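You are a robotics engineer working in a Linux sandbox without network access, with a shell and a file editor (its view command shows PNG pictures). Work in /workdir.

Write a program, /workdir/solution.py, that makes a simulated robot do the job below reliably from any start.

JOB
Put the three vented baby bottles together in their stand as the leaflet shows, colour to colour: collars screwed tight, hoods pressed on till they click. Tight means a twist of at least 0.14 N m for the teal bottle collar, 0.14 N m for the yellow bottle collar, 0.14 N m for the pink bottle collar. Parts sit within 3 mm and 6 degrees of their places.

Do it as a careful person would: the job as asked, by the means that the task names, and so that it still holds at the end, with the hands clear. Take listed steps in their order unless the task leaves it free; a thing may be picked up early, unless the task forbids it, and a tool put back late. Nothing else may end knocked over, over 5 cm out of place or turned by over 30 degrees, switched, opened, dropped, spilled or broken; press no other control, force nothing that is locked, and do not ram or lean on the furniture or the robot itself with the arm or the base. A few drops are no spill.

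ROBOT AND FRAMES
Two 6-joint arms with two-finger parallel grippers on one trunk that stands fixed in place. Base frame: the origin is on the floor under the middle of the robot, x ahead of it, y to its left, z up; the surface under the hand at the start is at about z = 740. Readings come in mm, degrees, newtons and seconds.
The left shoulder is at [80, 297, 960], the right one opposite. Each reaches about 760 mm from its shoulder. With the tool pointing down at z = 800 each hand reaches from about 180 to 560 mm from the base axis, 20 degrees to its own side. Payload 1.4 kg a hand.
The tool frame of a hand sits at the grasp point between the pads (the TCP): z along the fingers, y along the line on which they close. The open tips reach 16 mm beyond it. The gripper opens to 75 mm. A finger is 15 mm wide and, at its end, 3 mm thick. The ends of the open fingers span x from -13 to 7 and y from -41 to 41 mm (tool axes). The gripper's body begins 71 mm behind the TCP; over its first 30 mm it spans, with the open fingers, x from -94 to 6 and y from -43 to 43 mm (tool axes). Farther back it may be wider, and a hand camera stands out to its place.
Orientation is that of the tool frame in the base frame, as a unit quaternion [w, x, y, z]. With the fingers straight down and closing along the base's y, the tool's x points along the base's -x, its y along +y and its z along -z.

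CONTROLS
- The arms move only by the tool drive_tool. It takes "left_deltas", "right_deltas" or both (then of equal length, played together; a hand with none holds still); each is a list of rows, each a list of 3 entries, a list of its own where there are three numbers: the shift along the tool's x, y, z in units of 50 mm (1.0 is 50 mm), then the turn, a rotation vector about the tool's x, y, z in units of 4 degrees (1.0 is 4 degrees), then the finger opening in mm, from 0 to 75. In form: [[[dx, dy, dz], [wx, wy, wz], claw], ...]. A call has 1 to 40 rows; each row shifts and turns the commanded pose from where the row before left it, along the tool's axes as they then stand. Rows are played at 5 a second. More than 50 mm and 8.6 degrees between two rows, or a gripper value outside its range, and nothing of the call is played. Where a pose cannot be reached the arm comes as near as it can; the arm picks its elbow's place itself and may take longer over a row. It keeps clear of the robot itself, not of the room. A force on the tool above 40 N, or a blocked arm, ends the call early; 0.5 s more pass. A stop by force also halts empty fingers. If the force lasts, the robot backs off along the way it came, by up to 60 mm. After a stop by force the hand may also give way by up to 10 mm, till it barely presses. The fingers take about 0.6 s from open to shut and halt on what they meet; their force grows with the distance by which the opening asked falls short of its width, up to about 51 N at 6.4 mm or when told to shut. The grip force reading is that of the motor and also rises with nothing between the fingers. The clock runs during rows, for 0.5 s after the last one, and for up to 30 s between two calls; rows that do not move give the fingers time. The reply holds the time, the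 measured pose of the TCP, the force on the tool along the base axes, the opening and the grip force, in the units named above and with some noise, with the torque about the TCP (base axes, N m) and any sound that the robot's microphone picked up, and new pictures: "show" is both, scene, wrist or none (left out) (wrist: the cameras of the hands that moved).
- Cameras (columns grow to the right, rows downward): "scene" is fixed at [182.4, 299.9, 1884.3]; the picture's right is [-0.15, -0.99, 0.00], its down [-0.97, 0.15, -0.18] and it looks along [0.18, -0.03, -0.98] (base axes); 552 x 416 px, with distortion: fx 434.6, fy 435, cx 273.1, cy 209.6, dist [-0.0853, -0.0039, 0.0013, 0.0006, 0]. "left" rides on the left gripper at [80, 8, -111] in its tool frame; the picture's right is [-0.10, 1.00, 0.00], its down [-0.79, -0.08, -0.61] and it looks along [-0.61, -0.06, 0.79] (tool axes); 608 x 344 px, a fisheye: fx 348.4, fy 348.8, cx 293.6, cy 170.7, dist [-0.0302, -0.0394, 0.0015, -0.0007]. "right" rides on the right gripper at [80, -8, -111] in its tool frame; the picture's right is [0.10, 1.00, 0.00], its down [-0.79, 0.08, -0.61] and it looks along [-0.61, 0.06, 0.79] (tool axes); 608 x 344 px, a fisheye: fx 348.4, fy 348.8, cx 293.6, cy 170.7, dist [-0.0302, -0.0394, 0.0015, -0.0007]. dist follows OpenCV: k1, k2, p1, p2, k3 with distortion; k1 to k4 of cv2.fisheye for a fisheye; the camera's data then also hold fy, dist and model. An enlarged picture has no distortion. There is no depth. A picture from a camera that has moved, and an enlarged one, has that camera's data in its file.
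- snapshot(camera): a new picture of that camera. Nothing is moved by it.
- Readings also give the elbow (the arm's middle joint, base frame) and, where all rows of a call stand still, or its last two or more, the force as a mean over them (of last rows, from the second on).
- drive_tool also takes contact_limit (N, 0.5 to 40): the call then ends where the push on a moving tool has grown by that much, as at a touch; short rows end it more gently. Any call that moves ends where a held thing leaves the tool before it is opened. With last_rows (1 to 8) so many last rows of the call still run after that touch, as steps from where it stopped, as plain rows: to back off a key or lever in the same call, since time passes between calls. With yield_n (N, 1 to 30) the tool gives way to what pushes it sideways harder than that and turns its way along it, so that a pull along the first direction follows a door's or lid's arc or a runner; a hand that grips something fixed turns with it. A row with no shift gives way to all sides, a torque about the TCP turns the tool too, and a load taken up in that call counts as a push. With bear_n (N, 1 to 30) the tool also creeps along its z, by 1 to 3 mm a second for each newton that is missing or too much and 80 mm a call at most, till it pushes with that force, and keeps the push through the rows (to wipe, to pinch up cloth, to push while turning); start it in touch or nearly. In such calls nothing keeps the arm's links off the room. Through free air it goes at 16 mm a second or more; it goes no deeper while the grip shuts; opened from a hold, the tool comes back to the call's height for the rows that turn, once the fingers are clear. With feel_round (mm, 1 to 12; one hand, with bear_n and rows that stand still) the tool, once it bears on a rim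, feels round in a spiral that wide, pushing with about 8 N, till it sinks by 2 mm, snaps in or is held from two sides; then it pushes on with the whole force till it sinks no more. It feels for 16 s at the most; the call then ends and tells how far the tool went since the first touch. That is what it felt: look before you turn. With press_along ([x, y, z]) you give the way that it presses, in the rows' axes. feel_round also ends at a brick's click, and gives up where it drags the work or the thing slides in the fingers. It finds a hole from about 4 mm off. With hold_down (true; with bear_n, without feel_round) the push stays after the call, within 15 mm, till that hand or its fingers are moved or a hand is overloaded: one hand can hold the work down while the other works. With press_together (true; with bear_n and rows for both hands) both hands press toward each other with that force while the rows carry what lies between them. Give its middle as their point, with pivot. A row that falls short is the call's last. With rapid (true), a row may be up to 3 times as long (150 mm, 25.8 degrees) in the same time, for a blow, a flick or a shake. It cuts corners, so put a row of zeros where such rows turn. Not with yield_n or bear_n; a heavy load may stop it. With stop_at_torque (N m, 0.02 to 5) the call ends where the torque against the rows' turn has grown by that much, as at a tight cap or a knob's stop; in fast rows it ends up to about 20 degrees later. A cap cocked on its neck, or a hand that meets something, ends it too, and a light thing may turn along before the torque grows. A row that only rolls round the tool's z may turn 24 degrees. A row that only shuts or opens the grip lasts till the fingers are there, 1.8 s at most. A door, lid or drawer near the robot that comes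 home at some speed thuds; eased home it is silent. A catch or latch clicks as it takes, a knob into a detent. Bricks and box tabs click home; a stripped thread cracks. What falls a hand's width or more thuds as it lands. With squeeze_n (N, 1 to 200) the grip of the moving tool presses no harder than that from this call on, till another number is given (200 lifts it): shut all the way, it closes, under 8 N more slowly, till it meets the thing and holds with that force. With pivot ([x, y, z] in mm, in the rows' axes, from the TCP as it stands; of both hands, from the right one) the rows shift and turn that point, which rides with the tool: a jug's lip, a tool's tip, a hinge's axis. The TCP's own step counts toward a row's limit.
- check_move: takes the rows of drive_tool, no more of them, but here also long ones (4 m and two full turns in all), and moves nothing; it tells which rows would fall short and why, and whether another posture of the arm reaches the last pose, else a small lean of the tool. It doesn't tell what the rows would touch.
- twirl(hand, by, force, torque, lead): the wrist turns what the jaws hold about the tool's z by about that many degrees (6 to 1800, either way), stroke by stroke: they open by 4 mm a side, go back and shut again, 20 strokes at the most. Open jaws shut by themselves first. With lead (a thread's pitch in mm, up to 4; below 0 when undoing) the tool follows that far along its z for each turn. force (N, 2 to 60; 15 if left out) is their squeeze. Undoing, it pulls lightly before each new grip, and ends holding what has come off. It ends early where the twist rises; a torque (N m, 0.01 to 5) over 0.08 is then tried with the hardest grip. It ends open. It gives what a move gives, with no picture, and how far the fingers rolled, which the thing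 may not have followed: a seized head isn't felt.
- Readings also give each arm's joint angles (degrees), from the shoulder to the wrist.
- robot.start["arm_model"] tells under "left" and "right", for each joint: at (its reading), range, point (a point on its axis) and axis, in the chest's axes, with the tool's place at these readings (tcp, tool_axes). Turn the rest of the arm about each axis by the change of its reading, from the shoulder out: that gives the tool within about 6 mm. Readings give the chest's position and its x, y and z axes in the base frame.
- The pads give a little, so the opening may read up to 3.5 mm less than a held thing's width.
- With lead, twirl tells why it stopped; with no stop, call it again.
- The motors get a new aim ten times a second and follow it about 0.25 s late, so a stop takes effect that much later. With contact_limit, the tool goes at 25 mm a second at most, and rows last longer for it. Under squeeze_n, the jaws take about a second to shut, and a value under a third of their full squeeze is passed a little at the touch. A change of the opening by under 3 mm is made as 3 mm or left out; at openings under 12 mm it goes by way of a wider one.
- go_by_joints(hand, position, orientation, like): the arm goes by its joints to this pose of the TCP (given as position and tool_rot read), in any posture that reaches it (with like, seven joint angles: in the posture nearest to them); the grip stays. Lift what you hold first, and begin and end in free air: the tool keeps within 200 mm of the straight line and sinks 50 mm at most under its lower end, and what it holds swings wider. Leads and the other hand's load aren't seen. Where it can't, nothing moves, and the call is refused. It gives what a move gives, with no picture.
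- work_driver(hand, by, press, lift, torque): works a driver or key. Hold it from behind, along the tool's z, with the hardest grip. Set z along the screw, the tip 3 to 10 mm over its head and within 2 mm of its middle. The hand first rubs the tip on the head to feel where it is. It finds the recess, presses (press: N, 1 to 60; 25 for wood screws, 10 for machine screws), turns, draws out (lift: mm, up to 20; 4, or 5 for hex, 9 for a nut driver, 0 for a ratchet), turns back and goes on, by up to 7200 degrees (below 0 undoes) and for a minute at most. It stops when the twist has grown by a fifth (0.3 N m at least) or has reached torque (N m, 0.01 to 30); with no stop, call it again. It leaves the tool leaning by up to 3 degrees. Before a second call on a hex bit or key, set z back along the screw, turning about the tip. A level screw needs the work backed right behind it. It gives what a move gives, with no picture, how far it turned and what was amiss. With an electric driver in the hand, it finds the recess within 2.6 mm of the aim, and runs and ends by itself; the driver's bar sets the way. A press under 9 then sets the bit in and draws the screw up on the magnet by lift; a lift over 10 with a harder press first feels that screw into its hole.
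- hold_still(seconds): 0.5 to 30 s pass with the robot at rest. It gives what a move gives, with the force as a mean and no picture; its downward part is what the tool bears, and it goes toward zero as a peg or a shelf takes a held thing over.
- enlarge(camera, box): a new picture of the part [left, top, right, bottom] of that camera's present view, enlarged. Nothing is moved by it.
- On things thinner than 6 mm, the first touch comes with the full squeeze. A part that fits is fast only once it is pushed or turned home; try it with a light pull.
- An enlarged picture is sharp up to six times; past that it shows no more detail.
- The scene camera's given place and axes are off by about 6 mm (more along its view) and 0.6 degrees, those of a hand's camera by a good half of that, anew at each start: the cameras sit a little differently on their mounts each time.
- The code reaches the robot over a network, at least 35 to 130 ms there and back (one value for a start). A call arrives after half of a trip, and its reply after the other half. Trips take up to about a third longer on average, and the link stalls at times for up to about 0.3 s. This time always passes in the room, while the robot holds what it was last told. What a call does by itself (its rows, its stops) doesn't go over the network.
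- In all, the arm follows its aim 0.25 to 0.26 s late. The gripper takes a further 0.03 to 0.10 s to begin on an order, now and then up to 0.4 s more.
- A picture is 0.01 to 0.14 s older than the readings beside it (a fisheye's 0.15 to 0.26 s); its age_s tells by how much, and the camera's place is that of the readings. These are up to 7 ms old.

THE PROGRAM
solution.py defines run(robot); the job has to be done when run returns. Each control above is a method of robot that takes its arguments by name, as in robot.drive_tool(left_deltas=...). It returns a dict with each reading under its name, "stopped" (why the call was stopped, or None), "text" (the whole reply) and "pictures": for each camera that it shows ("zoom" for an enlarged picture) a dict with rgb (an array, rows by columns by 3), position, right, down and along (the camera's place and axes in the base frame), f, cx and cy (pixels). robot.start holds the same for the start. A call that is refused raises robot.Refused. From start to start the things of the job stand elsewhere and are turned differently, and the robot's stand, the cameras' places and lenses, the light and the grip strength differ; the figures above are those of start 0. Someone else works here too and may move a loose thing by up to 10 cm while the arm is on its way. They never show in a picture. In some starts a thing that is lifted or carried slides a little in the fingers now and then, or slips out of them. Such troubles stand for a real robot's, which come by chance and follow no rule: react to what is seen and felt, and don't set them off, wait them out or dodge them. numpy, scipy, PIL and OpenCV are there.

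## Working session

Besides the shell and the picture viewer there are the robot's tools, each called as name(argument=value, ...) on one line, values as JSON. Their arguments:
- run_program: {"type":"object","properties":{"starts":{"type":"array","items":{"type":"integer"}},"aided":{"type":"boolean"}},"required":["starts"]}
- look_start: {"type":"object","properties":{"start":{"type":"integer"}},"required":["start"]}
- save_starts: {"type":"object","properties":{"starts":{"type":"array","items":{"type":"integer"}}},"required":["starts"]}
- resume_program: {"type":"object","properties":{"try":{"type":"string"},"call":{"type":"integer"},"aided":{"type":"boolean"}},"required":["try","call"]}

Start 0 reads:
clock: 0.0
left_position: [302.4, 256.9, 993.3]
left_tool_rot: [0.006, 0.006, 1.0, -0.001]
left_wrist_force: [-1.1, -0.5, 1.1]
left_moment: [-0.01, -0.03, 0.02]
left_finger_gap: 75.0
left_finger_force: 0.0
left_joint angles: [8.7, 3.2, 0.0, 98.2, 77.9, 90.0, 8.0]
left_elbow: [95.1, 295.0, 1224.0]
right_position: [268.9, -39.6, 959.8]
right_tool_rot: [0.003, -0.011, 1.0, 0.006]
right_wrist_force: [1.5, -0.3, 0.1]
right_moment: [-0.03, -0.04, 0.0]
right_finger_gap: 75.0
right_finger_force: 0.2
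right_joint angles: [45.9, 19.5, 0.0, 86.2, 73.5, 89.8, 44.7]
right_elbow: [134.9, -222.0, 1208.9]
chest position: [0.0, -0.0, 960.0]
chest axes: [[1.0, -0.0004, 0.0], [0.0004, 1.0, 0.0], [0.0, 0.0, 1.0]]
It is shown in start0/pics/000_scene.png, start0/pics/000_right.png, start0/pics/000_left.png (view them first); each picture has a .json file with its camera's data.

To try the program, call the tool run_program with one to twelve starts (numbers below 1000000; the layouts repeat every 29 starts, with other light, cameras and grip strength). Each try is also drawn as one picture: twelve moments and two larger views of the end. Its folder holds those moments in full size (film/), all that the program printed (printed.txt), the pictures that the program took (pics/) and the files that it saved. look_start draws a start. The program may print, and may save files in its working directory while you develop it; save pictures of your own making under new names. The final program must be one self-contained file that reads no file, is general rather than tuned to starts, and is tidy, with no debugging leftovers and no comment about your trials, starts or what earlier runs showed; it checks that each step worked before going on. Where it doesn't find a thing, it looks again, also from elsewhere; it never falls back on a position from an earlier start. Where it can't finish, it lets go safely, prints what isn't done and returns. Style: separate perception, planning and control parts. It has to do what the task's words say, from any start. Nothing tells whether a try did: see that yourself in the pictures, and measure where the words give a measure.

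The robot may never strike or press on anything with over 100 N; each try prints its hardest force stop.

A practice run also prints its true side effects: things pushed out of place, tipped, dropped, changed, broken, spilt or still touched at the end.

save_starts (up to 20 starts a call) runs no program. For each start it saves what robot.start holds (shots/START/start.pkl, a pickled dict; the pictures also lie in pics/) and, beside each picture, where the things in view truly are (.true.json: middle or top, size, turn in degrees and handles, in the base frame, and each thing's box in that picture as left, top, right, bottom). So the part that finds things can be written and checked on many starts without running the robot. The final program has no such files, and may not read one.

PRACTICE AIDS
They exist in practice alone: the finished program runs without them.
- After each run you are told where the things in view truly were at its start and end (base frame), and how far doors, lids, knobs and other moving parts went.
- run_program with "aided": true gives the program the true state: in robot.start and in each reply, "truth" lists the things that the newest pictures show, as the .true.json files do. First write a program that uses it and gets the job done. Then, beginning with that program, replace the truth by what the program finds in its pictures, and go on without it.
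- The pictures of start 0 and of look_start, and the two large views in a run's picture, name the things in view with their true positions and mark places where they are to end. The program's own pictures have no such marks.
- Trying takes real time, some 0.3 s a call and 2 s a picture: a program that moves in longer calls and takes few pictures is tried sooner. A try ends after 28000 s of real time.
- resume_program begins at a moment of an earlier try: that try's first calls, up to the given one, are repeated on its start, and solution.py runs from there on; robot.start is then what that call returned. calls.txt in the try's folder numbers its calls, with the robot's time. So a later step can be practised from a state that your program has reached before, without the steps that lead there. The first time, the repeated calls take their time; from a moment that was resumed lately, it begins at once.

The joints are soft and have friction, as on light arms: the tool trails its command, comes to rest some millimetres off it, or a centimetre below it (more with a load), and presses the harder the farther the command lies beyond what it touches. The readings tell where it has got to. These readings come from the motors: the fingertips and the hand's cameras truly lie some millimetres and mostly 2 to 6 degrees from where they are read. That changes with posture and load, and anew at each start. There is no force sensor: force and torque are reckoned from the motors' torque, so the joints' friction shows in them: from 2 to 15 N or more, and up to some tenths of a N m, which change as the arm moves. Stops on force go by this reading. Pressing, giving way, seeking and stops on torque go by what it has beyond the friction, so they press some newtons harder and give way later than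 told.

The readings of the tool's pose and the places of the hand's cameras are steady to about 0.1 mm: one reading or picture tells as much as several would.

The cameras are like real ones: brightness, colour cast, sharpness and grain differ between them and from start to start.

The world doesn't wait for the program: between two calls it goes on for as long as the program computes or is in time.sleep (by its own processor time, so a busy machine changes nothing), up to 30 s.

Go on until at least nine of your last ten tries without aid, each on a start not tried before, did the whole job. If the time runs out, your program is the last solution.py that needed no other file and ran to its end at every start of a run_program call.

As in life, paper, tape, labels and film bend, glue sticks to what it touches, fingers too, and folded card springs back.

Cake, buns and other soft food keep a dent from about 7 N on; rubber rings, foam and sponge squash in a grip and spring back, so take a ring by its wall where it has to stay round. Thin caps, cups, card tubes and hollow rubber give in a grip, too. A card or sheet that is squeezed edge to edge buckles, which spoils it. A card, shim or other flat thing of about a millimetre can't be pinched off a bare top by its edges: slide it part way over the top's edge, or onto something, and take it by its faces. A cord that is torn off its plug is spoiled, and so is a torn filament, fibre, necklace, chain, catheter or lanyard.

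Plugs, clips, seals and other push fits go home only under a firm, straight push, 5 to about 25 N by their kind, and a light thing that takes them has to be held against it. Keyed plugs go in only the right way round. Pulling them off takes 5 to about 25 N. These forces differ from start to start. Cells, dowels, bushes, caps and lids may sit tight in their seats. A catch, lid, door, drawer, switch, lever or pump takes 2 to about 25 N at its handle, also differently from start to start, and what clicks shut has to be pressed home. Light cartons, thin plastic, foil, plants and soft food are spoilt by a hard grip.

```bash
cd /workdir && ls -laR . | head -50 && cat start0/pics/*.json && nproc && free -g && python3 -c "import cv2, scipy, numpy; print(cv2.__version__, scipy.__version__, numpy.__version__)"
```

```text
.:
total 16
drwxr-xr-x  4 agent agent 4096 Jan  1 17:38 .
drwxr-xr-x 22 root  root  4096 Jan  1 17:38 ..
drwxr-xr-x  2 agent agent 4096 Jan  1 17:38 pics
drwxr-xr-x  3 agent agent 4096 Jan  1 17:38 start0

./pics:
total 8
drwxr-xr-x 2 agent agent 4096 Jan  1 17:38 .
drwxr-xr-x 4 agent agent 4096 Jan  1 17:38 ..

./start0:
total 12
drwxr-xr-x 3 agent agent 4096 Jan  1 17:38 .
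drwxr-xr-x 4 agent agent 4096 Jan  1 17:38 ..
drwxr-xr-x 2 agent agent 4096 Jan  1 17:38 pics

./start0/pics:
total 948
drwxr-xr-x 2 agent agent   4096 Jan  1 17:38 .
drwxr-xr-x 3 agent agent   4096 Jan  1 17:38 ..
-rw-r--r-- 1 agent agent    274 Jan  1  1970 000_left.json
-rw-r--r-- 1 agent agent 311173 Jan  1  1970 000_left.png
-rw-r--r-- 1 agent agent    270 Jan  1  1970 000_right.json
-rw-r--r-- 1 agent agent 321068 Jan  1  1970 000_right.png
-rw-r--r-- 1 agent agent    275 Jan  1  1970 000_scene.json
-rw-r--r-- 1 agent agent 315390 Jan  1  1970 000_scene.png
{"position": [220.9, 266.5, 1102.8], "right": [0.1097, 0.994, 0.0005], "down": [0.7788, -0.0862, 0.6214], "along": [0.6176, -0.0677, -0.7836], "f": 348.4, "cx": 293.6, "cy": 170.7, "fy": 348.8, "dist": [-0.0302, -0.0394, 0.0015, -0.0007], "model": "fisheye", "age_s": 0.243}{"position": [187.6, -50.4, 1070.2], "right": [-0.1181, 0.9929, 0.0127], "down": [0.781, 0.085, 0.6187], "along": [0.6133, 0.083, -0.7855], "f": 348.4, "cx": 293.6, "cy": 170.7, "fy": 348.8, "dist": [-0.0302, -0.0394, 0.0015, -0.0007], "model": "fisheye", "age_s": 0.23}{"position": [182.4, 299.9, 1884.3], "right": [-0.153, -0.9882, 0.0], "down": [-0.9718, 0.1505, -0.1816], "along": [0.1795, -0.0278, -0.9834], "f": 434.6, "cx": 273.1, "cy": 209.6, "fy": 435.0, "dist": [-0.0853, -0.0039, 0.0013, 0.0006, 0], "model": "radial", "age_s": 0.061}2
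               total        used        free      shared  buff/cache   available
Mem:               3           0           3           0           0           3
Swap:              0           0           0
4.12.0 1.16.1 2.3.5
```

View /workdir/start0/pics/000_scene.png

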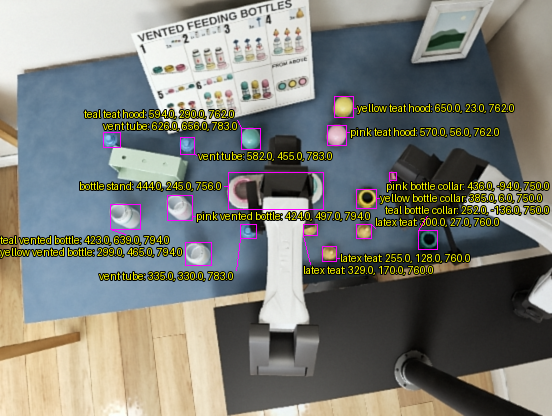

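View /workdir/start0/pics/000_right.png

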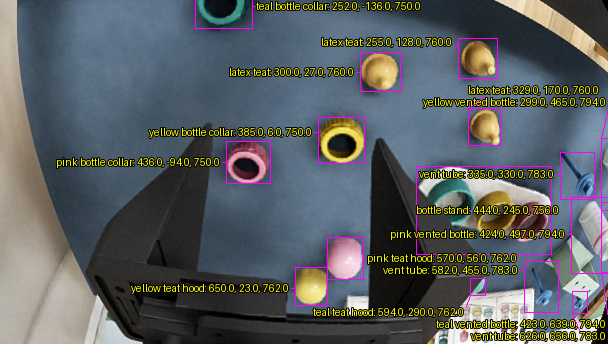

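View /workdir/start0/pics/000_left.png

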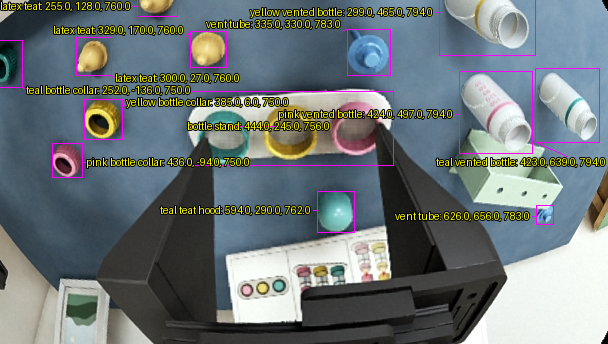

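save_starts(starts=[0,1,2,3,4,5,6,7,8,9,10,11,12,13,14,15,16,17,18,19])

```text
shots/0: start.pkl, pics/000_scene.true.json, pics/000_right.true.json, pics/000_left.true.json
shots/1: start.pkl, pics/000_scene.true.json, pics/000_right.true.json, pics/000_left.true.json
shots/2: start.pkl, pics/000_scene.true.json, pics/000_right.true.json, pics/000_left.true.json
shots/3: start.pkl, pics/000_scene.true.json, pics/000_right.true.json, pics/000_left.true.json
shots/4: start.pkl, pics/000_scene.true.json, pics/000_right.true.json, pics/000_left.true.json
shots/5: start.pkl, pics/000_scene.true.json, pics/000_right.true.json, pics/000_left.true.json
shots/6: start.pkl, pics/000_scene.true.json, pics/000_right.true.json, pics/000_left.true.json
shots/7: start.pkl, pics/000_scene.true.json, pics/000_right.true.json, pics/000_left.true.json
shots/8: start.pkl, pics/000_scene.true.json, pics/000_right.true.json, pics/000_left.true.json
shots/9: start.pkl, pics/000_scene.true.json, pics/000_right.true.json, pics/000_left.true.json
shots/10: start.pkl, pics/000_scene.true.json, pics/000_right.true.json, pics/000_left.true.json
shots/11: start.pkl, pics/000_scene.true.json, pics/000_right.true.json, pics/000_left.true.json
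shots/12: start.pkl, pics/000_scene.true.json, pics/000_right.true.json, pics/000_left.true.json
shots/13: start.pkl, pics/000_scene.true.json, pics/000_right.true.json, pics/000_left.true.json
shots/14: start.pkl, pics/000_scene.true.json, pics/000_right.true.json, pics/000_left.true.json
shots/15: start.pkl, pics/000_scene.true.json, pics/000_right.true.json, pics/000_left.true.json
shots/16: start.pkl, pics/000_scene.true.json, pics/000_right.true.json, pics/000_left.true.json
shots/17: start.pkl, pics/000_scene.true.json, pics/000_right.true.json, pics/000_left.true.json
shots/18: start.pkl, pics/000_scene.true.json, pics/000_right.true.json, pics/000_left.true.json
shots/19: start.pkl, pics/000_scene.true.json, pics/000_right.true.json, pics/000_left.true.json
```

look_start(start=1)

```text
clock: 0.0
left_position: [316.8, 98.1, 959.6]
left_tool_rot: [0.003, 0.009, 1.0, -0.013]
left_wrist_force: [0.1, 0.0, -0.1]
left_moment: [-0.01, 0.0, -0.01]
left_finger_gap: 75.0
left_finger_force: 0.1
left_joint angles: [33.4, 19.0, 0.0, 86.9, 72.9, 88.9, 32.5]
left_elbow: [149.0, 240.9, 1210.0]
right_position: [307.7, -124.8, 958.0]
right_tool_rot: [0.0, -0.008, 1.0, 0.009]
right_wrist_force: [-0.5, -0.6, 0.3]
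right_moment: [-0.01, 0.03, 0.01]
right_finger_gap: 75.0
right_finger_force: 0.0
right_joint angles: [30.7, 14.8, 0.0, 92.9, 71.9, 89.2, 29.8]
right_elbow: [135.0, -254.9, 1215.1]
chest position: [-0.1, 0.1, 960.0]
chest axes: [[1.0, -0.0004, 0.0], [0.0004, 1.0, 0.0], [0.0, 0.0, 1.0]]
pictures: runs/002_start1/pics/000_scene.png, runs/002_start1/pics/000_right.png, runs/002_start1/pics/000_left.png
```

```bash
cd /workdir && ls -R shots/0 runs && cat shots/0/pics/000_scene.true.json && python3 -c "
import pickle
s=pickle.load(open('shots/0/start.pkl','rb'))
for k,v in s.items():
    if k=='pictures':
        for c,p in v.items(): print(c,{a:(b if a!='rgb' else b.shape) for a,b in p.items()})
    else: print(k,':',v)
"
```

```text
runs:
002_start1

runs/002_start1:
pics

runs/002_start1/pics:
000_left.json
000_left.png
000_right.json
000_right.png
000_scene.json
000_scene.png

shots/0:
pics
start.pkl

shots/0/pics:
000_left.json
000_left.png
000_left.true.json
000_right.json
000_right.png
000_right.true.json
000_scene.json
000_scene.png
000_scene.true.json
{"time_s": 0.0, "things": [{"name": "bottle stand", "centre": [444.0, 245.0, 756.0], "size": [255.0, 90.0, 32.0], "yaw": 85.0, "tilt": 0, "foot_top_z": [740.0, 772.0], "box": [228, 172, 323, 209]}, {"name": "teal vented bottle", "centre": [423.0, 639.0, 794.0], "size": [52.0, 52.0, 108.0], "yaw": 60.0, "tilt": 0, "foot_top_z": [740.0, 848.0], "box": [110, 204, 140, 229]}, {"name": "vent tube", "centre": [626.0, 656.0, 783.0], "size": [38.0, 38.0, 87.0], "yaw": 173.0, "tilt": 0, "foot_top_z": [740.0, 827.0], "box": [103, 132, 120, 147]}, {"name": "latex teat", "centre": [300.0, 27.0, 760.0], "size": [38.0, 38.0, 40.0], "yaw": 37.0, "tilt": 0, "foot_top_z": [740.0, 780.0], "box": [356, 224, 371, 238]}, {"name": "yellow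 vented bottle", "centre": [299.0, 465.0, 794.0], "size": [52.0, 52.0, 108.0], "yaw": 74.0, "tilt": 0, "foot_top_z": [740.0, 848.0], "box": [185, 242, 211, 265]}, {"name": "vent tube", "centre": [582.0, 455.0, 783.0], "size": [38.0, 38.0, 87.0], "yaw": 102.0, "tilt": 0, "foot_top_z": [740.0, 827.0], "box": [180, 137, 194, 154]}, {"name": "latex teat", "centre": [329.0, 170.0, 760.0], "size": [38.0, 38.0, 40.0], "yaw": -167.0, "tilt": 0, "foot_top_z": [740.0, 780.0], "box": [303, 224, 317, 235]}, {"name": "pink vented bottle", "centre": [424.0, 497.0, 794.0], "size": [52.0, 52.0, 108.0], "yaw": -78.0, "tilt": 0, "foot_top_z": [740.0, 848.0], "box": [167, 195, 192, 220]}, {"name": "vent tube", "centre": [335.0, 330.0, 783.0], "size": [38.0, 38.0, 87.0], "yaw": -121.0, "tilt": 0, "foot_top_z": [740.0, 827.0], "box": [240, 224, 256, 238]}, {"name": "latex teat", "centre": [255.0, 128.0, 760.0], "size": [38.0, 38.0, 40.0], "yaw": 61.0, "tilt": 0, "foot_top_z": [740.0, 780.0], "box": [322, 246, 336, 261]}, {"name": "teal bottle collar", "centre": [252.0, -136.0, 750.0], "size": [50.0, 50.0, 20.0], "yaw": -161.0, "tilt": 0, "foot_top_z": [740.0, 760.0], "box": [418, 230, 437, 249]}, {"name": "teal teat hood", "centre": [594.0, 290.0, 762.0], "size": [51.0, 51.0, 45.0], "yaw": -146.0, "tilt": 0, "foot_top_z": [740.0, 785.0], "box": [241, 128, 260, 149]}, {"name": "yellow bottle collar", "centre": [385.0, 6.0, 750.0], "size": [50.0, 50.0, 20.0], "yaw": -10.0, "tilt": 0, "foot_top_z": [740.0, 760.0], "box": [356, 189, 376, 208]}, {"name": "yellow teat hood", "centre": [650.0, 23.0, 762.0], "size": [51.0, 51.0, 45.0], "yaw": 76.0, "tilt": 0, "foot_top_z": [740.0, 785.0], "box": [334, 96, 353, 117]}, {"name": "pink bottle collar", "centre": [436.0, -94.0, 750.0], "size": [50.0, 50.0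, 20.0], "yaw": -128.0, "tilt": 0, "foot_top_z": [740.0, 760.0], "box": [389, 172, 396, 180]}, {"name": "pink teat hood", "centre": [570.0, 56.0, 762.0], "size": [51.0, 51.0, 45.0], "yaw": -10.0, "tilt": 0, "foot_top_z": [740.0, 785.0], "box": [327, 125, 346, 145]}]}stopped : None
text : clock: 0.0
left_position: [302.4, 256.9, 993.3]
left_tool_rot: [0.006, 0.006, 1.0, -0.001]
left_wrist_force: [-1.1, -0.5, 1.1]
left_moment: [-0.01, -0.03, 0.02]
left_finger_gap: 75.0
left_finger_force: 0.0
left_joint angles: [8.7, 3.2, 0.0, 98.2, 77.9, 90.0, 8.0]
left_elbow: [95.1, 295.0, 1224.0]
right_position: [268.9, -39.6, 959.8]
right_tool_rot: [0.003, -0.011, 1.0, 0.006]
right_wrist_force: [1.5, -0.3, 0.1]
right_moment: [-0.03, -0.04, 0.0]
right_finger_gap: 75.0
right_finger_force: 0.2
right_joint angles: [45.9, 19.5, 0.0, 86.2, 73.5, 89.8, 44.7]
right_elbow: [134.9, -222.0, 1208.9]
chest position: [0.0, -0.0, 960.0]
chest axes: [[1.0, -0.0004, 0.0], [0.0004, 1.0, 0.0], [0.0, 0.0, 1.0]]
clock : 0.0
left_position : [302.4, 256.9, 993.3]
left_tool_rot : [0.006, 0.006, 1.0, -0.001]
left_wrist_force : [-1.1, -0.5, 1.1]
left_moment : [-0.01, -0.03, 0.02]
left_finger_gap : 75.0
left_finger_force : 0.0
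left_joint angles : [8.7, 3.2, 0.0, 98.2, 77.9, 90.0, 8.0]
left_elbow : [95.1, 295.0, 1224.0]
right_position : [268.9, -39.6, 959.8]
right_tool_rot : [0.003, -0.011, 1.0, 0.006]
right_wrist_force : [1.5, -0.3, 0.1]
right_moment : [-0.03, -0.04, 0.0]
right_finger_gap : 75.0
right_finger_force : 0.2
right_joint angles : [45.9, 19.5, 0.0, 86.2, 73.5, 89.8, 44.7]
right_elbow : [134.9, -222.0, 1208.9]
chest position : [0.0, -0.0, 960.0]
chest axes : [[1.0, -0.0004, 0.0], [0.0004, 1.0, 0.0], [0.0, 0.0, 1.0]]
scene {'position': array([ 182.4,  299.9, 1884.3]), 'right': array([-0.153 , -0.9882,  0.    ]), 'down': array([-0.9718,  0.1505, -0.1816]), 'along': array([ 0.1795, -0.0278, -0.9834]), 'f': 434.6, 'cx': 273.1, 'cy': 209.6, 'fy': 435.0, 'dist': array([-0.0853, -0.0039,  0.0013,  0.0006,  0.    ]), 'model': 'radial', 'age_s': 0.061, 'rgb': (416, 552, 3)}
right {'position': array([ 187.6,  -50.4, 1070.2]), 'right': array([-0.1181,  0.9929,  0.0127]), 'down': array([0.781 , 0.085 , 0.6187]), 'along': array([ 0.6133,  0.083 , -0.7855]), 'f': 348.4, 'cx': 293.6, 'cy': 170.7, 'fy': 348.8, 'dist': array([-0.0302, -0.0394,  0.0015, -0.0007]), 'model': 'fisheye', 'age_s': 0.23, 'rgb': (344, 608, 3)}
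left {'position': array([ 220.9,  266.5, 1102.8]), 'right': array([1.097e-01, 9.940e-01, 5.000e-04]), 'down': array([ 0.7788, -0.0862,  0.6214]), 'along': array([ 0.6176, -0.0677, -0.7836]), 'f': 348.4, 'cx': 293.6, 'cy': 170.7, 'fy': 348.8, 'dist': array([-0.0302, -0.0394,  0.0015, -0.0007]), 'model': 'fisheye', 'age_s': 0.243, 'rgb': (344, 608, 3)}
arm_model : {'left': {'at': [8.69, 3.23, 0.0, 98.16, 77.95, 90.02, 8.03], 'range': [[-148.0, 173.0], [-88.0, 118.0], [0.0, 0.0], [2.0, 175.0], [-88.0, 88.0], [2.0, 178.0], [-118.0, 118.0]], 'point': [[60.0, 300.0, -40.9], [79.8, 297.0, 0.0], [79.8, 297.0, 0.0], [94.5, 294.7, 263.6], [343.6, 256.6, 274.0], [383.5, 250.5, 200.5], [344.9, 256.5, 164.7]], 'axis': [[0.0, 0.0, -1.0], [0.1512, 0.9885, 0.0], [0.0, 0.0, 0.0], [0.1512, 0.9885, 0.0], [0.1512, 0.9885, 0.0], [0.9884, -0.1512, 0.0116], [-0.0116, 0.0014, 0.9999]], 'slides': [False, False, False, False, False, False, False], 'tcp': [302.4, 256.8, 33.2], 'tool_axes': [[-0.9999, 0.0117, -0.0116], [0.0117, 0.9999, -0.0013], [0.0116, -0.0014, -0.9999]]}, 'right': {'at': [45.86, 19.54, 0.0, 86.15, 73.52, 89.77, 44.66], 'range': [[-148.0, 173.0], [-88.0, 118.0], [0.0, 0.0], [2.0, 175.0], [-88.0, 88.0], [2.0, 178.0], [-118.0, 118.0]], 'point': [[60.0, -300.0, -40.9], [73.9, -285.6, 0.0], [73.9, -285.6, 0.0], [135.4, -222.3, 248.8], [310.9, -41.4, 240.3], [339.2, -12.3, 166.9], [311.9, -40.2, 131.0]], 'axis': [[0.0, 0.0, 1.0], [-0.7177, 0.6964, 0.0], [0.0, 0.0, 0.0], [-0.7177, 0.6964, 0.0], [-0.7177, 0.6964, 0.0], [-0.6963, -0.7176, -0.0139], [0.0068, 0.0128, -0.9999]], 'slides': [False, False, False, False, False, False, False], 'tcp': [268.8, -39.4, -0.3], 'tool_axes': [[-0.9998, -0.021, -0.007], [-0.021, 0.9997, 0.0126], [0.0068, 0.0128, -0.9999]]}}
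```

View /workdir/runs/002_start1/pics/000_scene.png

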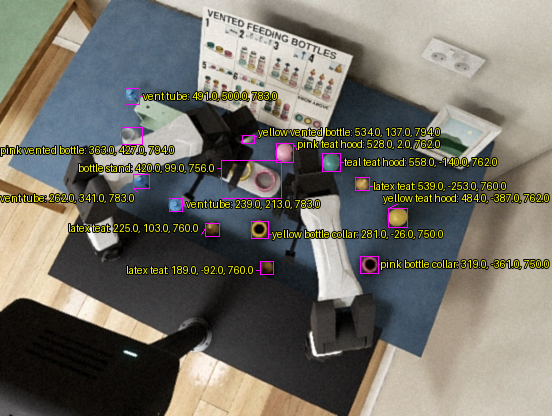

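```bash
cd /workdir && cat > solution.py <<'EOF'
def run(robot):
    for box in ([130,0,320,120],[130,10,225,70],[215,0,315,60],[140,55,235,120],[220,45,320,110],[90,120,210,280],[300,160,450,270]):
        r = robot.enlarge(camera="scene", box=box)
        z = r["pictures"]["zoom"]
        print(box, {a:(b if a!='rgb' else b.shape) for a,b in z.items()})
    print(r["text"]); print(r.keys())
    for box in ([180,80,400,180],[430,0,608,160],[0,20,250,190],[330,20,410,90]):
        r = robot.enlarge(camera="left", box=box)
        z = r["pictures"]["zoom"]
        print(box, {a:(b if a!='rgb' else b.shape) for a,b in z.items()})
    print(r["text"]); print(r.keys())
EOF
```

```text
(no output)
```

run_program(starts=[0])

```text
start 0: the program ran to its end; ended at 1 s after 11 calls; force stops 0; side effects: none; picture: runs/003_start0/film.png
truly, at the start (base frame, mm): bottle stand middle [444.0, 245.0, 756.0], turned 85.0 degrees; teal vented bottle middle [423.0, 639.0, 794.0], turned 60.0 degrees; vent tube middle [626.0, 656.0, 783.0], turned 173.0 degrees; latex teat middle [300.0, 27.0, 760.0], turned 37.0 degrees; yellow vented bottle middle [299.0, 465.0, 794.0], turned 74.0 degrees; vent tube middle [582.0, 455.0, 783.0], turned 102.0 degrees; latex teat middle [329.0, 170.0, 760.0], turned -167.0 degrees; pink vented bottle middle [424.0, 497.0, 794.0], turned -78.0 degrees; vent tube middle [335.0, 330.0, 783.0], turned -121.0 degrees; latex teat middle [255.0, 128.0, 760.0], turned 61.0 degrees; teal bottle collar middle [252.0, -136.0, 750.0], turned -161.0 degrees; teal teat hood middle [594.0, 290.0, 762.0], turned -146.0 degrees; yellow bottle collar middle [385.0, 6.0, 750.0], turned -10.0 degrees; yellow teat hood middle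 [650.0, 23.0, 762.0], turned 76.0 degrees; pink bottle collar middle [436.0, -94.0, 750.0], turned -128.0 degrees; pink teat hood middle [570.0, 56.0, 762.0], turned -10.0 degrees
truly, at the end (base frame, mm): bottle stand middle [444.0, 245.0, 756.0], turned 85.0 degrees; teal vented bottle middle [423.0, 639.0, 794.0], turned 60.0 degrees; vent tube middle [626.0, 656.0, 783.0], turned 173.0 degrees; latex teat middle [300.0, 27.0, 760.0], turned 37.0 degrees; yellow vented bottle middle [299.0, 465.0, 794.0], turned 74.0 degrees; vent tube middle [582.0, 455.0, 783.0], turned 102.0 degrees; latex teat middle [329.0, 170.0, 760.0], turned -167.0 degrees; pink vented bottle middle [424.0, 497.0, 794.0], turned -78.0 degrees; vent tube middle [335.0, 330.0, 783.0], turned -121.0 degrees; latex teat middle [255.0, 128.0, 760.0], turned 61.0 degrees; teal bottle collar middle [252.0, -136.0, 750.0], turned -161.0 degrees; teal teat hood middle [594.0, 290.0, 762.0], turned -146.0 degrees; yellow bottle collar middle [385.0, 6.0, 750.0], turned -10.0 degrees; yellow teat hood middle [650.0, 23.0, 762.0], turned 76.0 degrees; pink bottle collar middle [436.0, -94.0, 750.0], turned -128.0 degrees; pink teat hood middle [570.0, 56.0, 762.0], turned -10.0 degrees
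35, 120] {'position': array([ 182.4,  299.9, 1884.3]), 'right': array([-0.153 , -0.9882,  0.    ]), 'down': array([-0.9718,  0.1505, -0.1816]), 'along': array([ 0.1795, -0.0278, -0.9834]), 'f': 2453.1, 'cx': 768.0, 'cy': 908.1, 'age_s': 0.055, 'rgb': (417, 552, 3)}
[220, 45, 320, 110] {'position': array([ 182.4,  299.9, 1884.3]), 'right': array([-0.153 , -0.9882,  0.    ]), 'down': array([-0.9718,  0.1505, -0.1816]), 'along': array([ 0.1795, -0.0278, -0.9834]), 'f': 2362.7, 'cx': 293.2, 'cy': 934.6, 'age_s': 0.048, 'rgb': (417, 552, 3)}
[90, 120, 210, 280] {'position': array([ 182.4,  299.9, 1884.3]), 'right': array([-0.153 , -0.9882,  0.    ]), 'down': array([-0.9718,  0.1505, -0.1816]), 'along': array([ 0.1795, -0.0278, -0.9834]), 'f': 1112.0, 'cx': 596.2, 'cy': 234.1, 'age_s': 0.042, 'rgb': (417, 552, 3)}
[300, 160, 450, 270] {'position': array([ 182.4,  299.9, 1884.3]), 'right': array([-0.153 , -0.9882,  0.    ]), 'down': array([-0.9718,  0.1505, -0.1816]), 'along': array([ 0.1795, -0.0278, -0.9834]), 'f': 1570.2, 'cx': -97.3, 'cy': 189.2, 'age_s': 0.055, 'rgb': (417, 552, 3)}
3.61 times; it has an f, cx and cy of its own
dict_keys(['stopped', 'text', '3.61 times; it has an f, cx and cy of its own', 'pictures'])
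[180, 80, 400, 180] {'position': array([ 220.9,  266.7, 1102.7]), 'right': array([1.088e-01, 9.941e-01, 4.000e-04]), 'down': array([ 0.7786, -0.0855,  0.6217]), 'along': array([ 0.618 , -0.0672, -0.7833]), 'f': 902.4, 'cx': 314.7, 'cy': 416.9, 'age_s': 0.251, 'rgb': (608, 608, 3)}
[430, 0, 608, 160] {'position': array([ 220.9,  266.7, 1102.7]), 'right': array([1.088e-01, 9.941e-01, 4.000e-04]), 'down': array([ 0.7786, -0.0855,  0.6217]), 'along': array([ 0.618 , -0.0672, -0.7833]), 'f': 287.9, 'cx': -9.6, 'cy': 617.2, 'age_s': 0.254, 'rgb': (608, 608, 3)}
[0, 20, 250, 190] {'position': array([ 220.9,  266.7, 1102.7]), 'right': array([1.088e-01, 9.941e-01, 4.000e-04]), 'down': array([ 0.7786, -0.0855,  0.6217]), 'along': array([ 0.618 , -0.0672, -0.7833]), 'f': 456.9, 'cx': 665.4, 'cy': 456.0, 'age_s': 0.247, 'rgb': (608, 608, 3)}
[330, 20, 410, 90] {'position': array([ 220.9,  266.7, 1102.7]), 'right': array([1.088e-01, 9.941e-01, 4.000e-04]), 'down': array([ 0.7786, -0.0855,  0.6217]), 'along': array([ 0.618 , -0.0672, -0.7833]), 'f': 2245.7, 'cx': -241.0, 'cy': 1118.5, 'age_s': 0.251, 'rgb': (608, 608, 3)}
6.45 times; it has an f, cx and cy of its own
dict_keys(['stopped', 'text', '6.45 times; it has an f, cx and cy of its own', 'pictures'])
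```

```bash
cd /workdir && ls -R runs/003_start0 && cat runs/003_start0/calls.txt
```

```text
runs/003_start0:
calls.txt
film
film.png
pics
printed.txt
solution.py

runs/003_start0/film:
00_0s.png
01_0s.png
02_0s.png
03_0s.png
04_0s.png
05_0s.png
06_1s.png
07_1s.png
08_1s.png
09_1s.png
10_1s.png
11_1s.png

runs/003_start0/pics:
000_left.json
000_left.png
000_right.json
000_right.png
000_scene.json
000_scene.png
001_zoom.json
001_zoom.png
002_zoom.json
002_zoom.png
003_zoom.json
003_zoom.png
004_zoom.json
004_zoom.png
005_zoom.json
005_zoom.png
006_zoom.json
006_zoom.png
007_zoom.json
007_zoom.png
008_zoom.json
008_zoom.png
009_zoom.json
009_zoom.png
010_zoom.json
010_zoom.png
011_zoom.json
011_zoom.png
1 0.1 s enlarge
2 0.1 s enlarge
3 0.2 s enlarge
4 0.3 s enlarge
5 0.3 s enlarge
6 0.4 s enlarge
7 0.5 s enlarge
8 0.5 s enlarge
9 0.6 s enlarge
10 0.7 s enlarge
11 0.7 s enlarge
```

View /workdir/runs/003_start0/film.png

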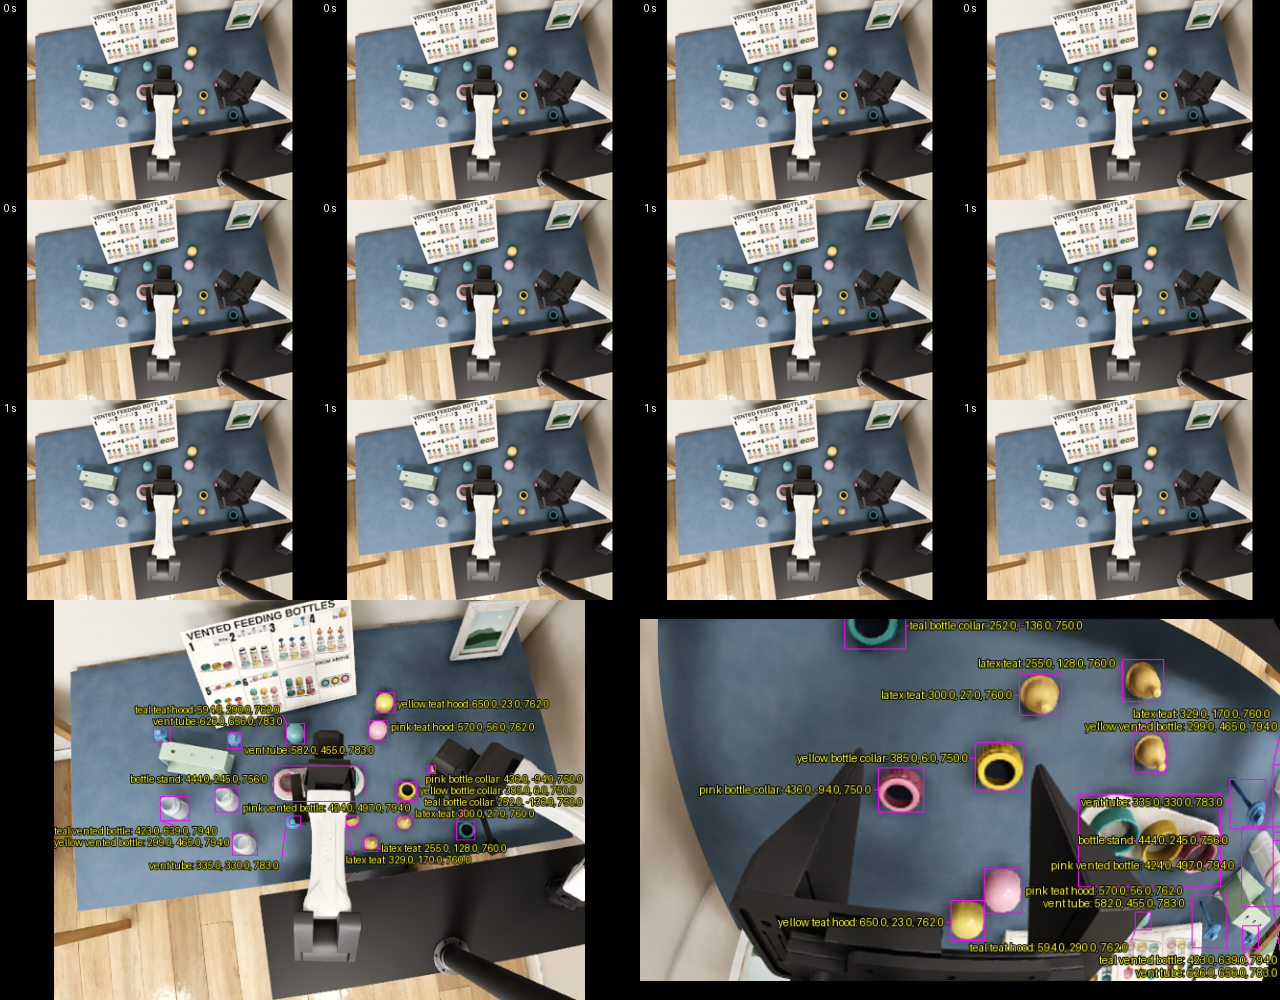

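```bash
cd /workdir && mkdir -p tmp && cat > mont.py <<'EOF'
import sys, cv2, numpy as np
def montage(files, cols, out, scale=1.0, label=True):
    ims=[cv2.imread(f) if isinstance(f,str) else f for f in files]
    ims=[cv2.resize(i,None,fx=scale,fy=scale,interpolation=cv2.INTER_AREA if scale<1 else cv2.INTER_CUBIC) for i in ims]
    h=max(i.shape[0] for i in ims); w=max(i.shape[1] for i in ims)
    rows=(len(ims)+cols-1)//cols
    M=np.zeros((rows*h,cols*w,3),np.uint8)
    for k,i in enumerate(ims):
        r,c=divmod(k,cols); M[r*h:r*h+i.shape[0],c*w:c*w+i.shape[1]]=i
        if label and isinstance(files[k],str):
            cv2.putText(M,files[k].split('/')[-1][:-4],(c*w+3,r*h+14),0,0.45,(0,0,255),1)
    cv2.imwrite(out,M)
if __name__=="__main__":
    montage(sys.argv[4:],int(sys.argv[2]),sys.argv[1],float(sys.argv[3]))
EOF
P=runs/003_start0/pics; python3 mont.py tmp/m.png 2 1.4 $P/002_zoom.png $P/003_zoom.png $P/004_zoom.png $P/005_zoom.png;  python3 mont.py tmp/m2.png 3 0.9 $P/006_zoom.png $P/007_zoom.png $P/008_zoom.png $P/009_zoom.png $P/010_zoom.png $P/011_zoom.png
```

```text
(no output)
```

View /workdir/tmp/m.png

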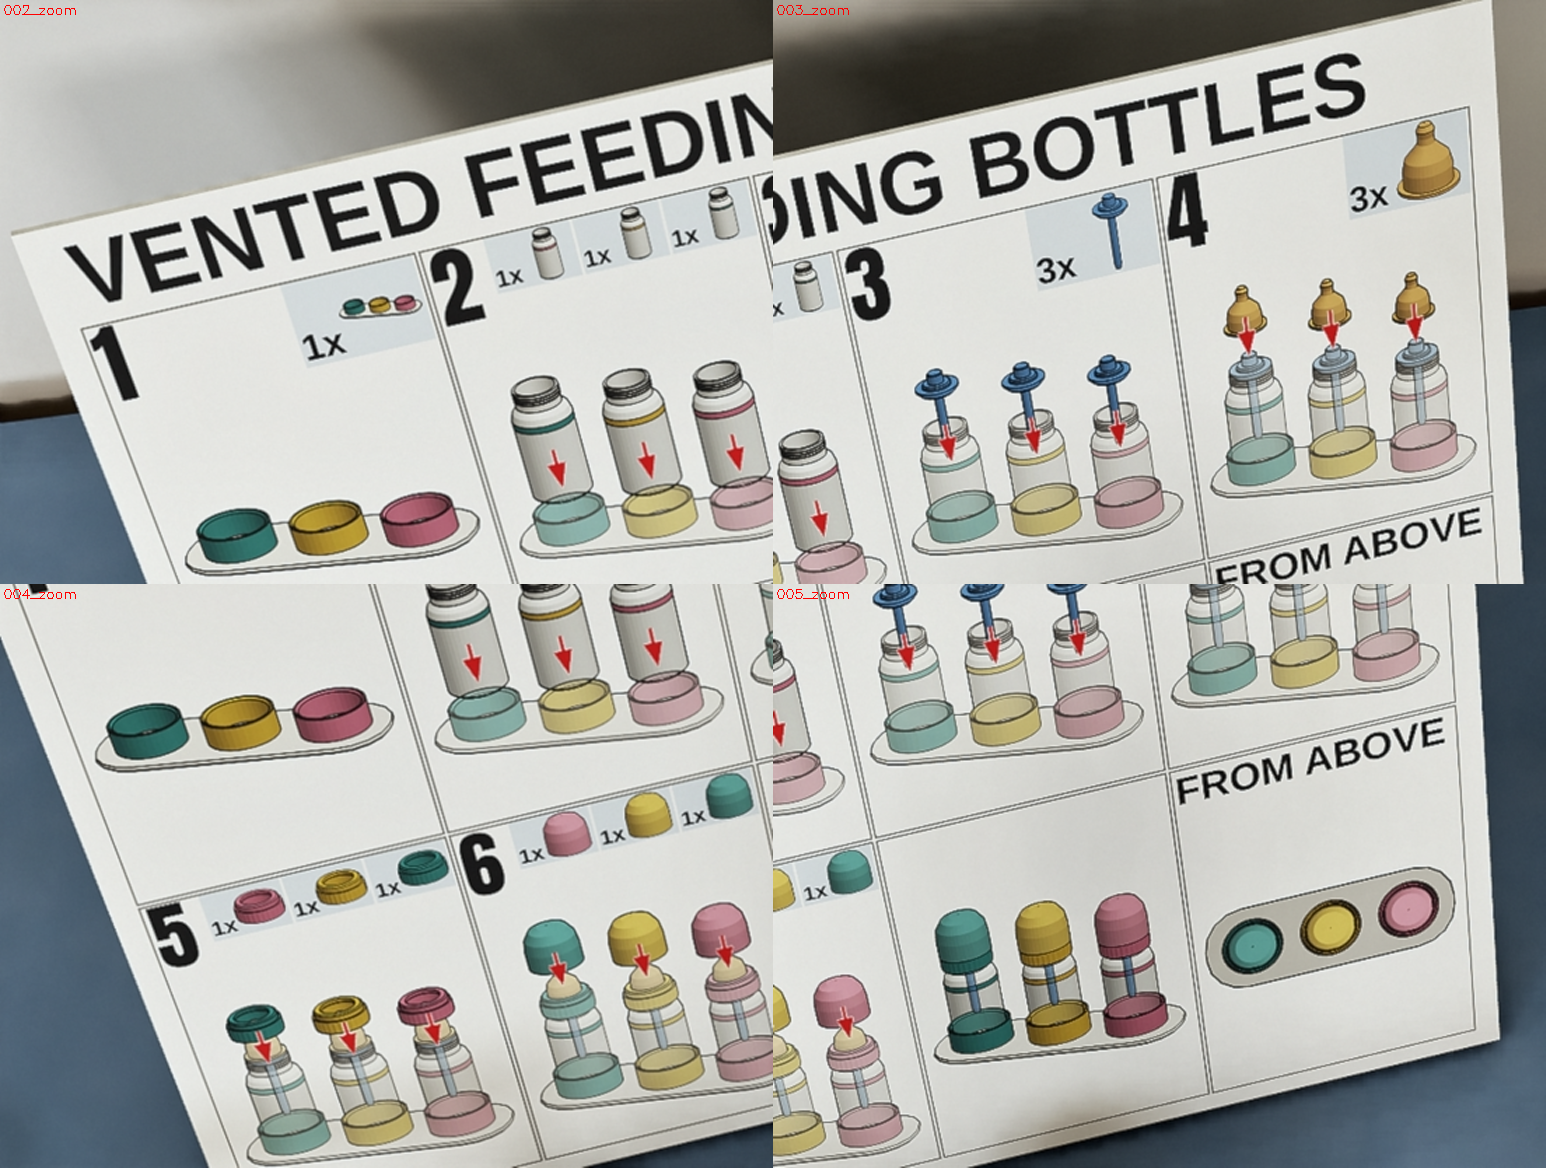

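View /workdir/tmp/m2.png

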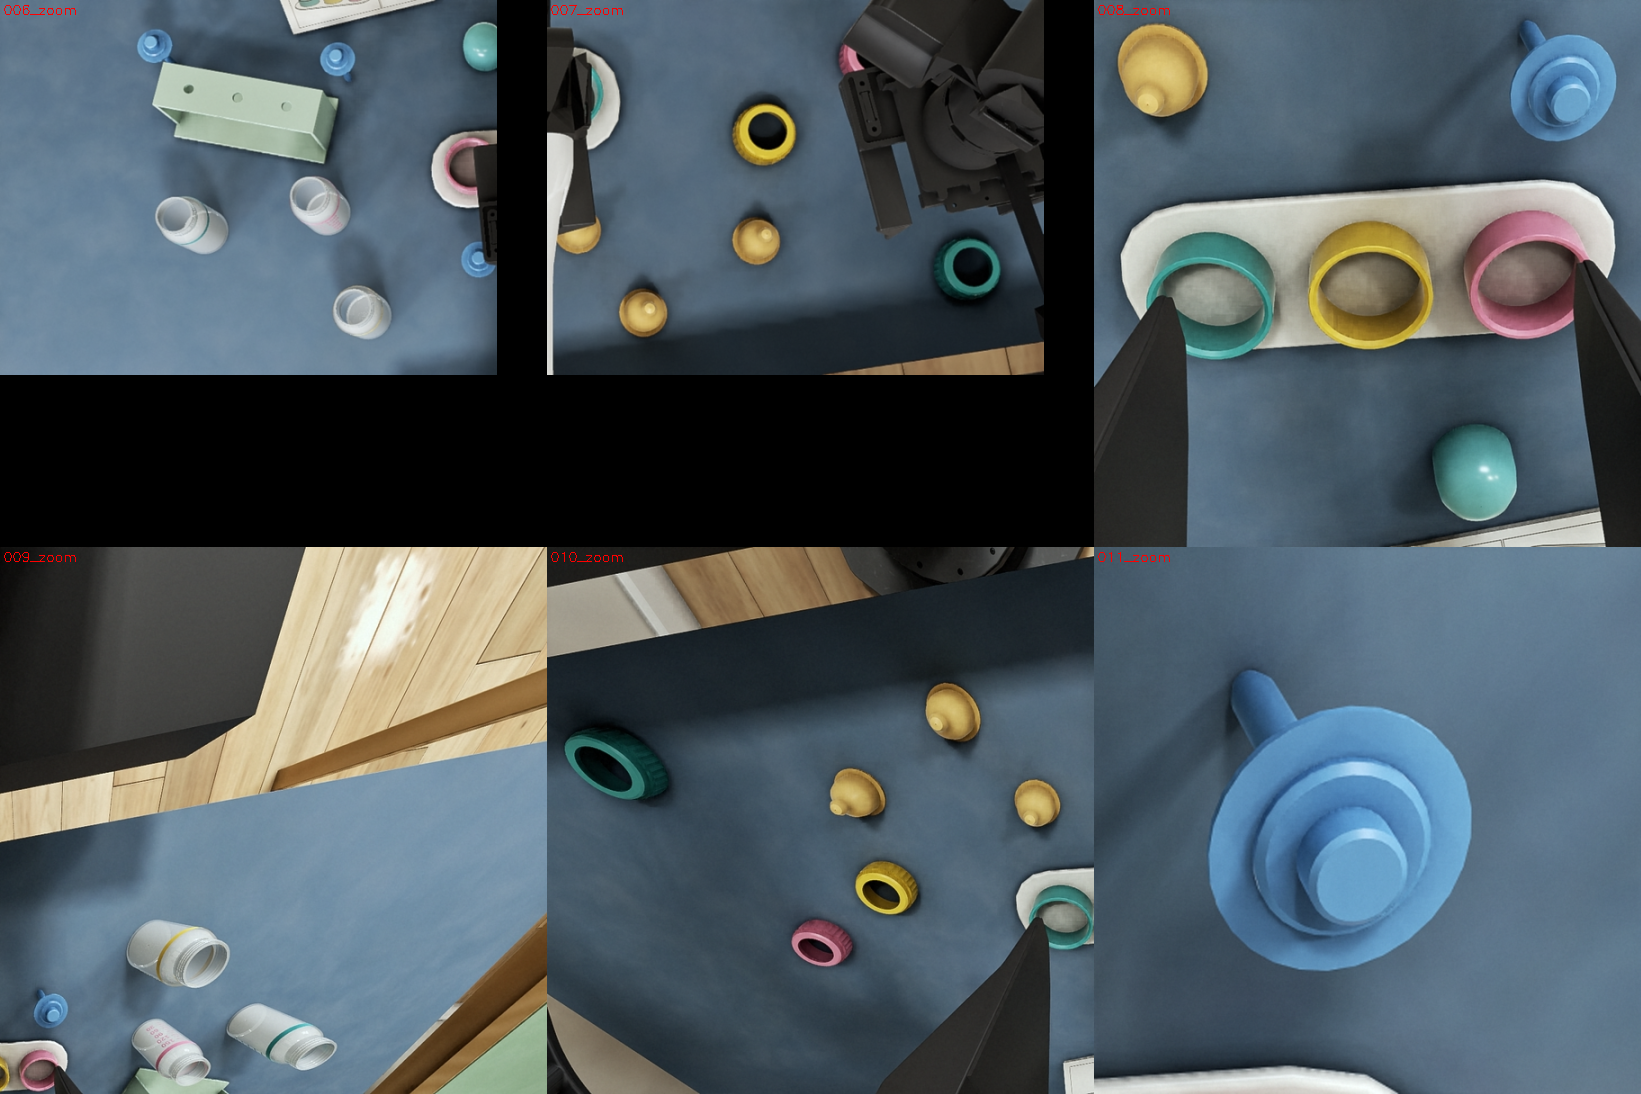

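```bash
cd /workdir && python3 mont.py tmp/m.png 4 0.9 $(for i in 0 1 2 3 4 5 6 7 8 9 10 11; do echo shots/$i/pics/000_scene.png; done); python3 mont.py tmp/m2.png 4 0.9 $(for i in 12 13 14 15 16 17 18 19; do echo shots/$i/pics/000_scene.png; done)
cat > tr.py <<'EOF'
import json,pickle,numpy as np
for i in range(20):
    s=pickle.load(open(f'shots/{i}/start.pkl','rb'))
    T={}
    for c in ('scene','left','right'):
        for t in json.load(open(f'shots/{i}/pics/000_{c}.true.json'))['things']:
            T[(t['name'],tuple(t['centre']))]=t
    print('---',i,len(T),'cam',s['scene']['position'],'f',s['scene']['f'],s['left_position'],s['right_position'], s['chest position'])
    print('; '.join(f"{k[0].replace(' bottle collar',' C').replace(' teat hood',' H').replace(' vented bottle',' B')} {int(k[1][0])},{int(k[1][1])},{int(k[1][2])}"+(f" yaw{t['yaw']:.0f}" if 'stand' in k[0] else '')+(f" TILT{t['tilt']}" if t['tilt'] else '') for k,t in sorted(T.items(),key=lambda kv:kv[0][0][::-1])))
EOF
python3 tr.py
```

```text
Traceback (most recent call last):
  File "/workdir/tr.py", line 8, in <module>
    print('---',i,len(T),'cam',s['scene']['position'],'f',s['scene']['f'],s['left_position'],s['right_position'], s['chest position'])
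                               ~^^^^^^^^^
KeyError: 'scene'
```

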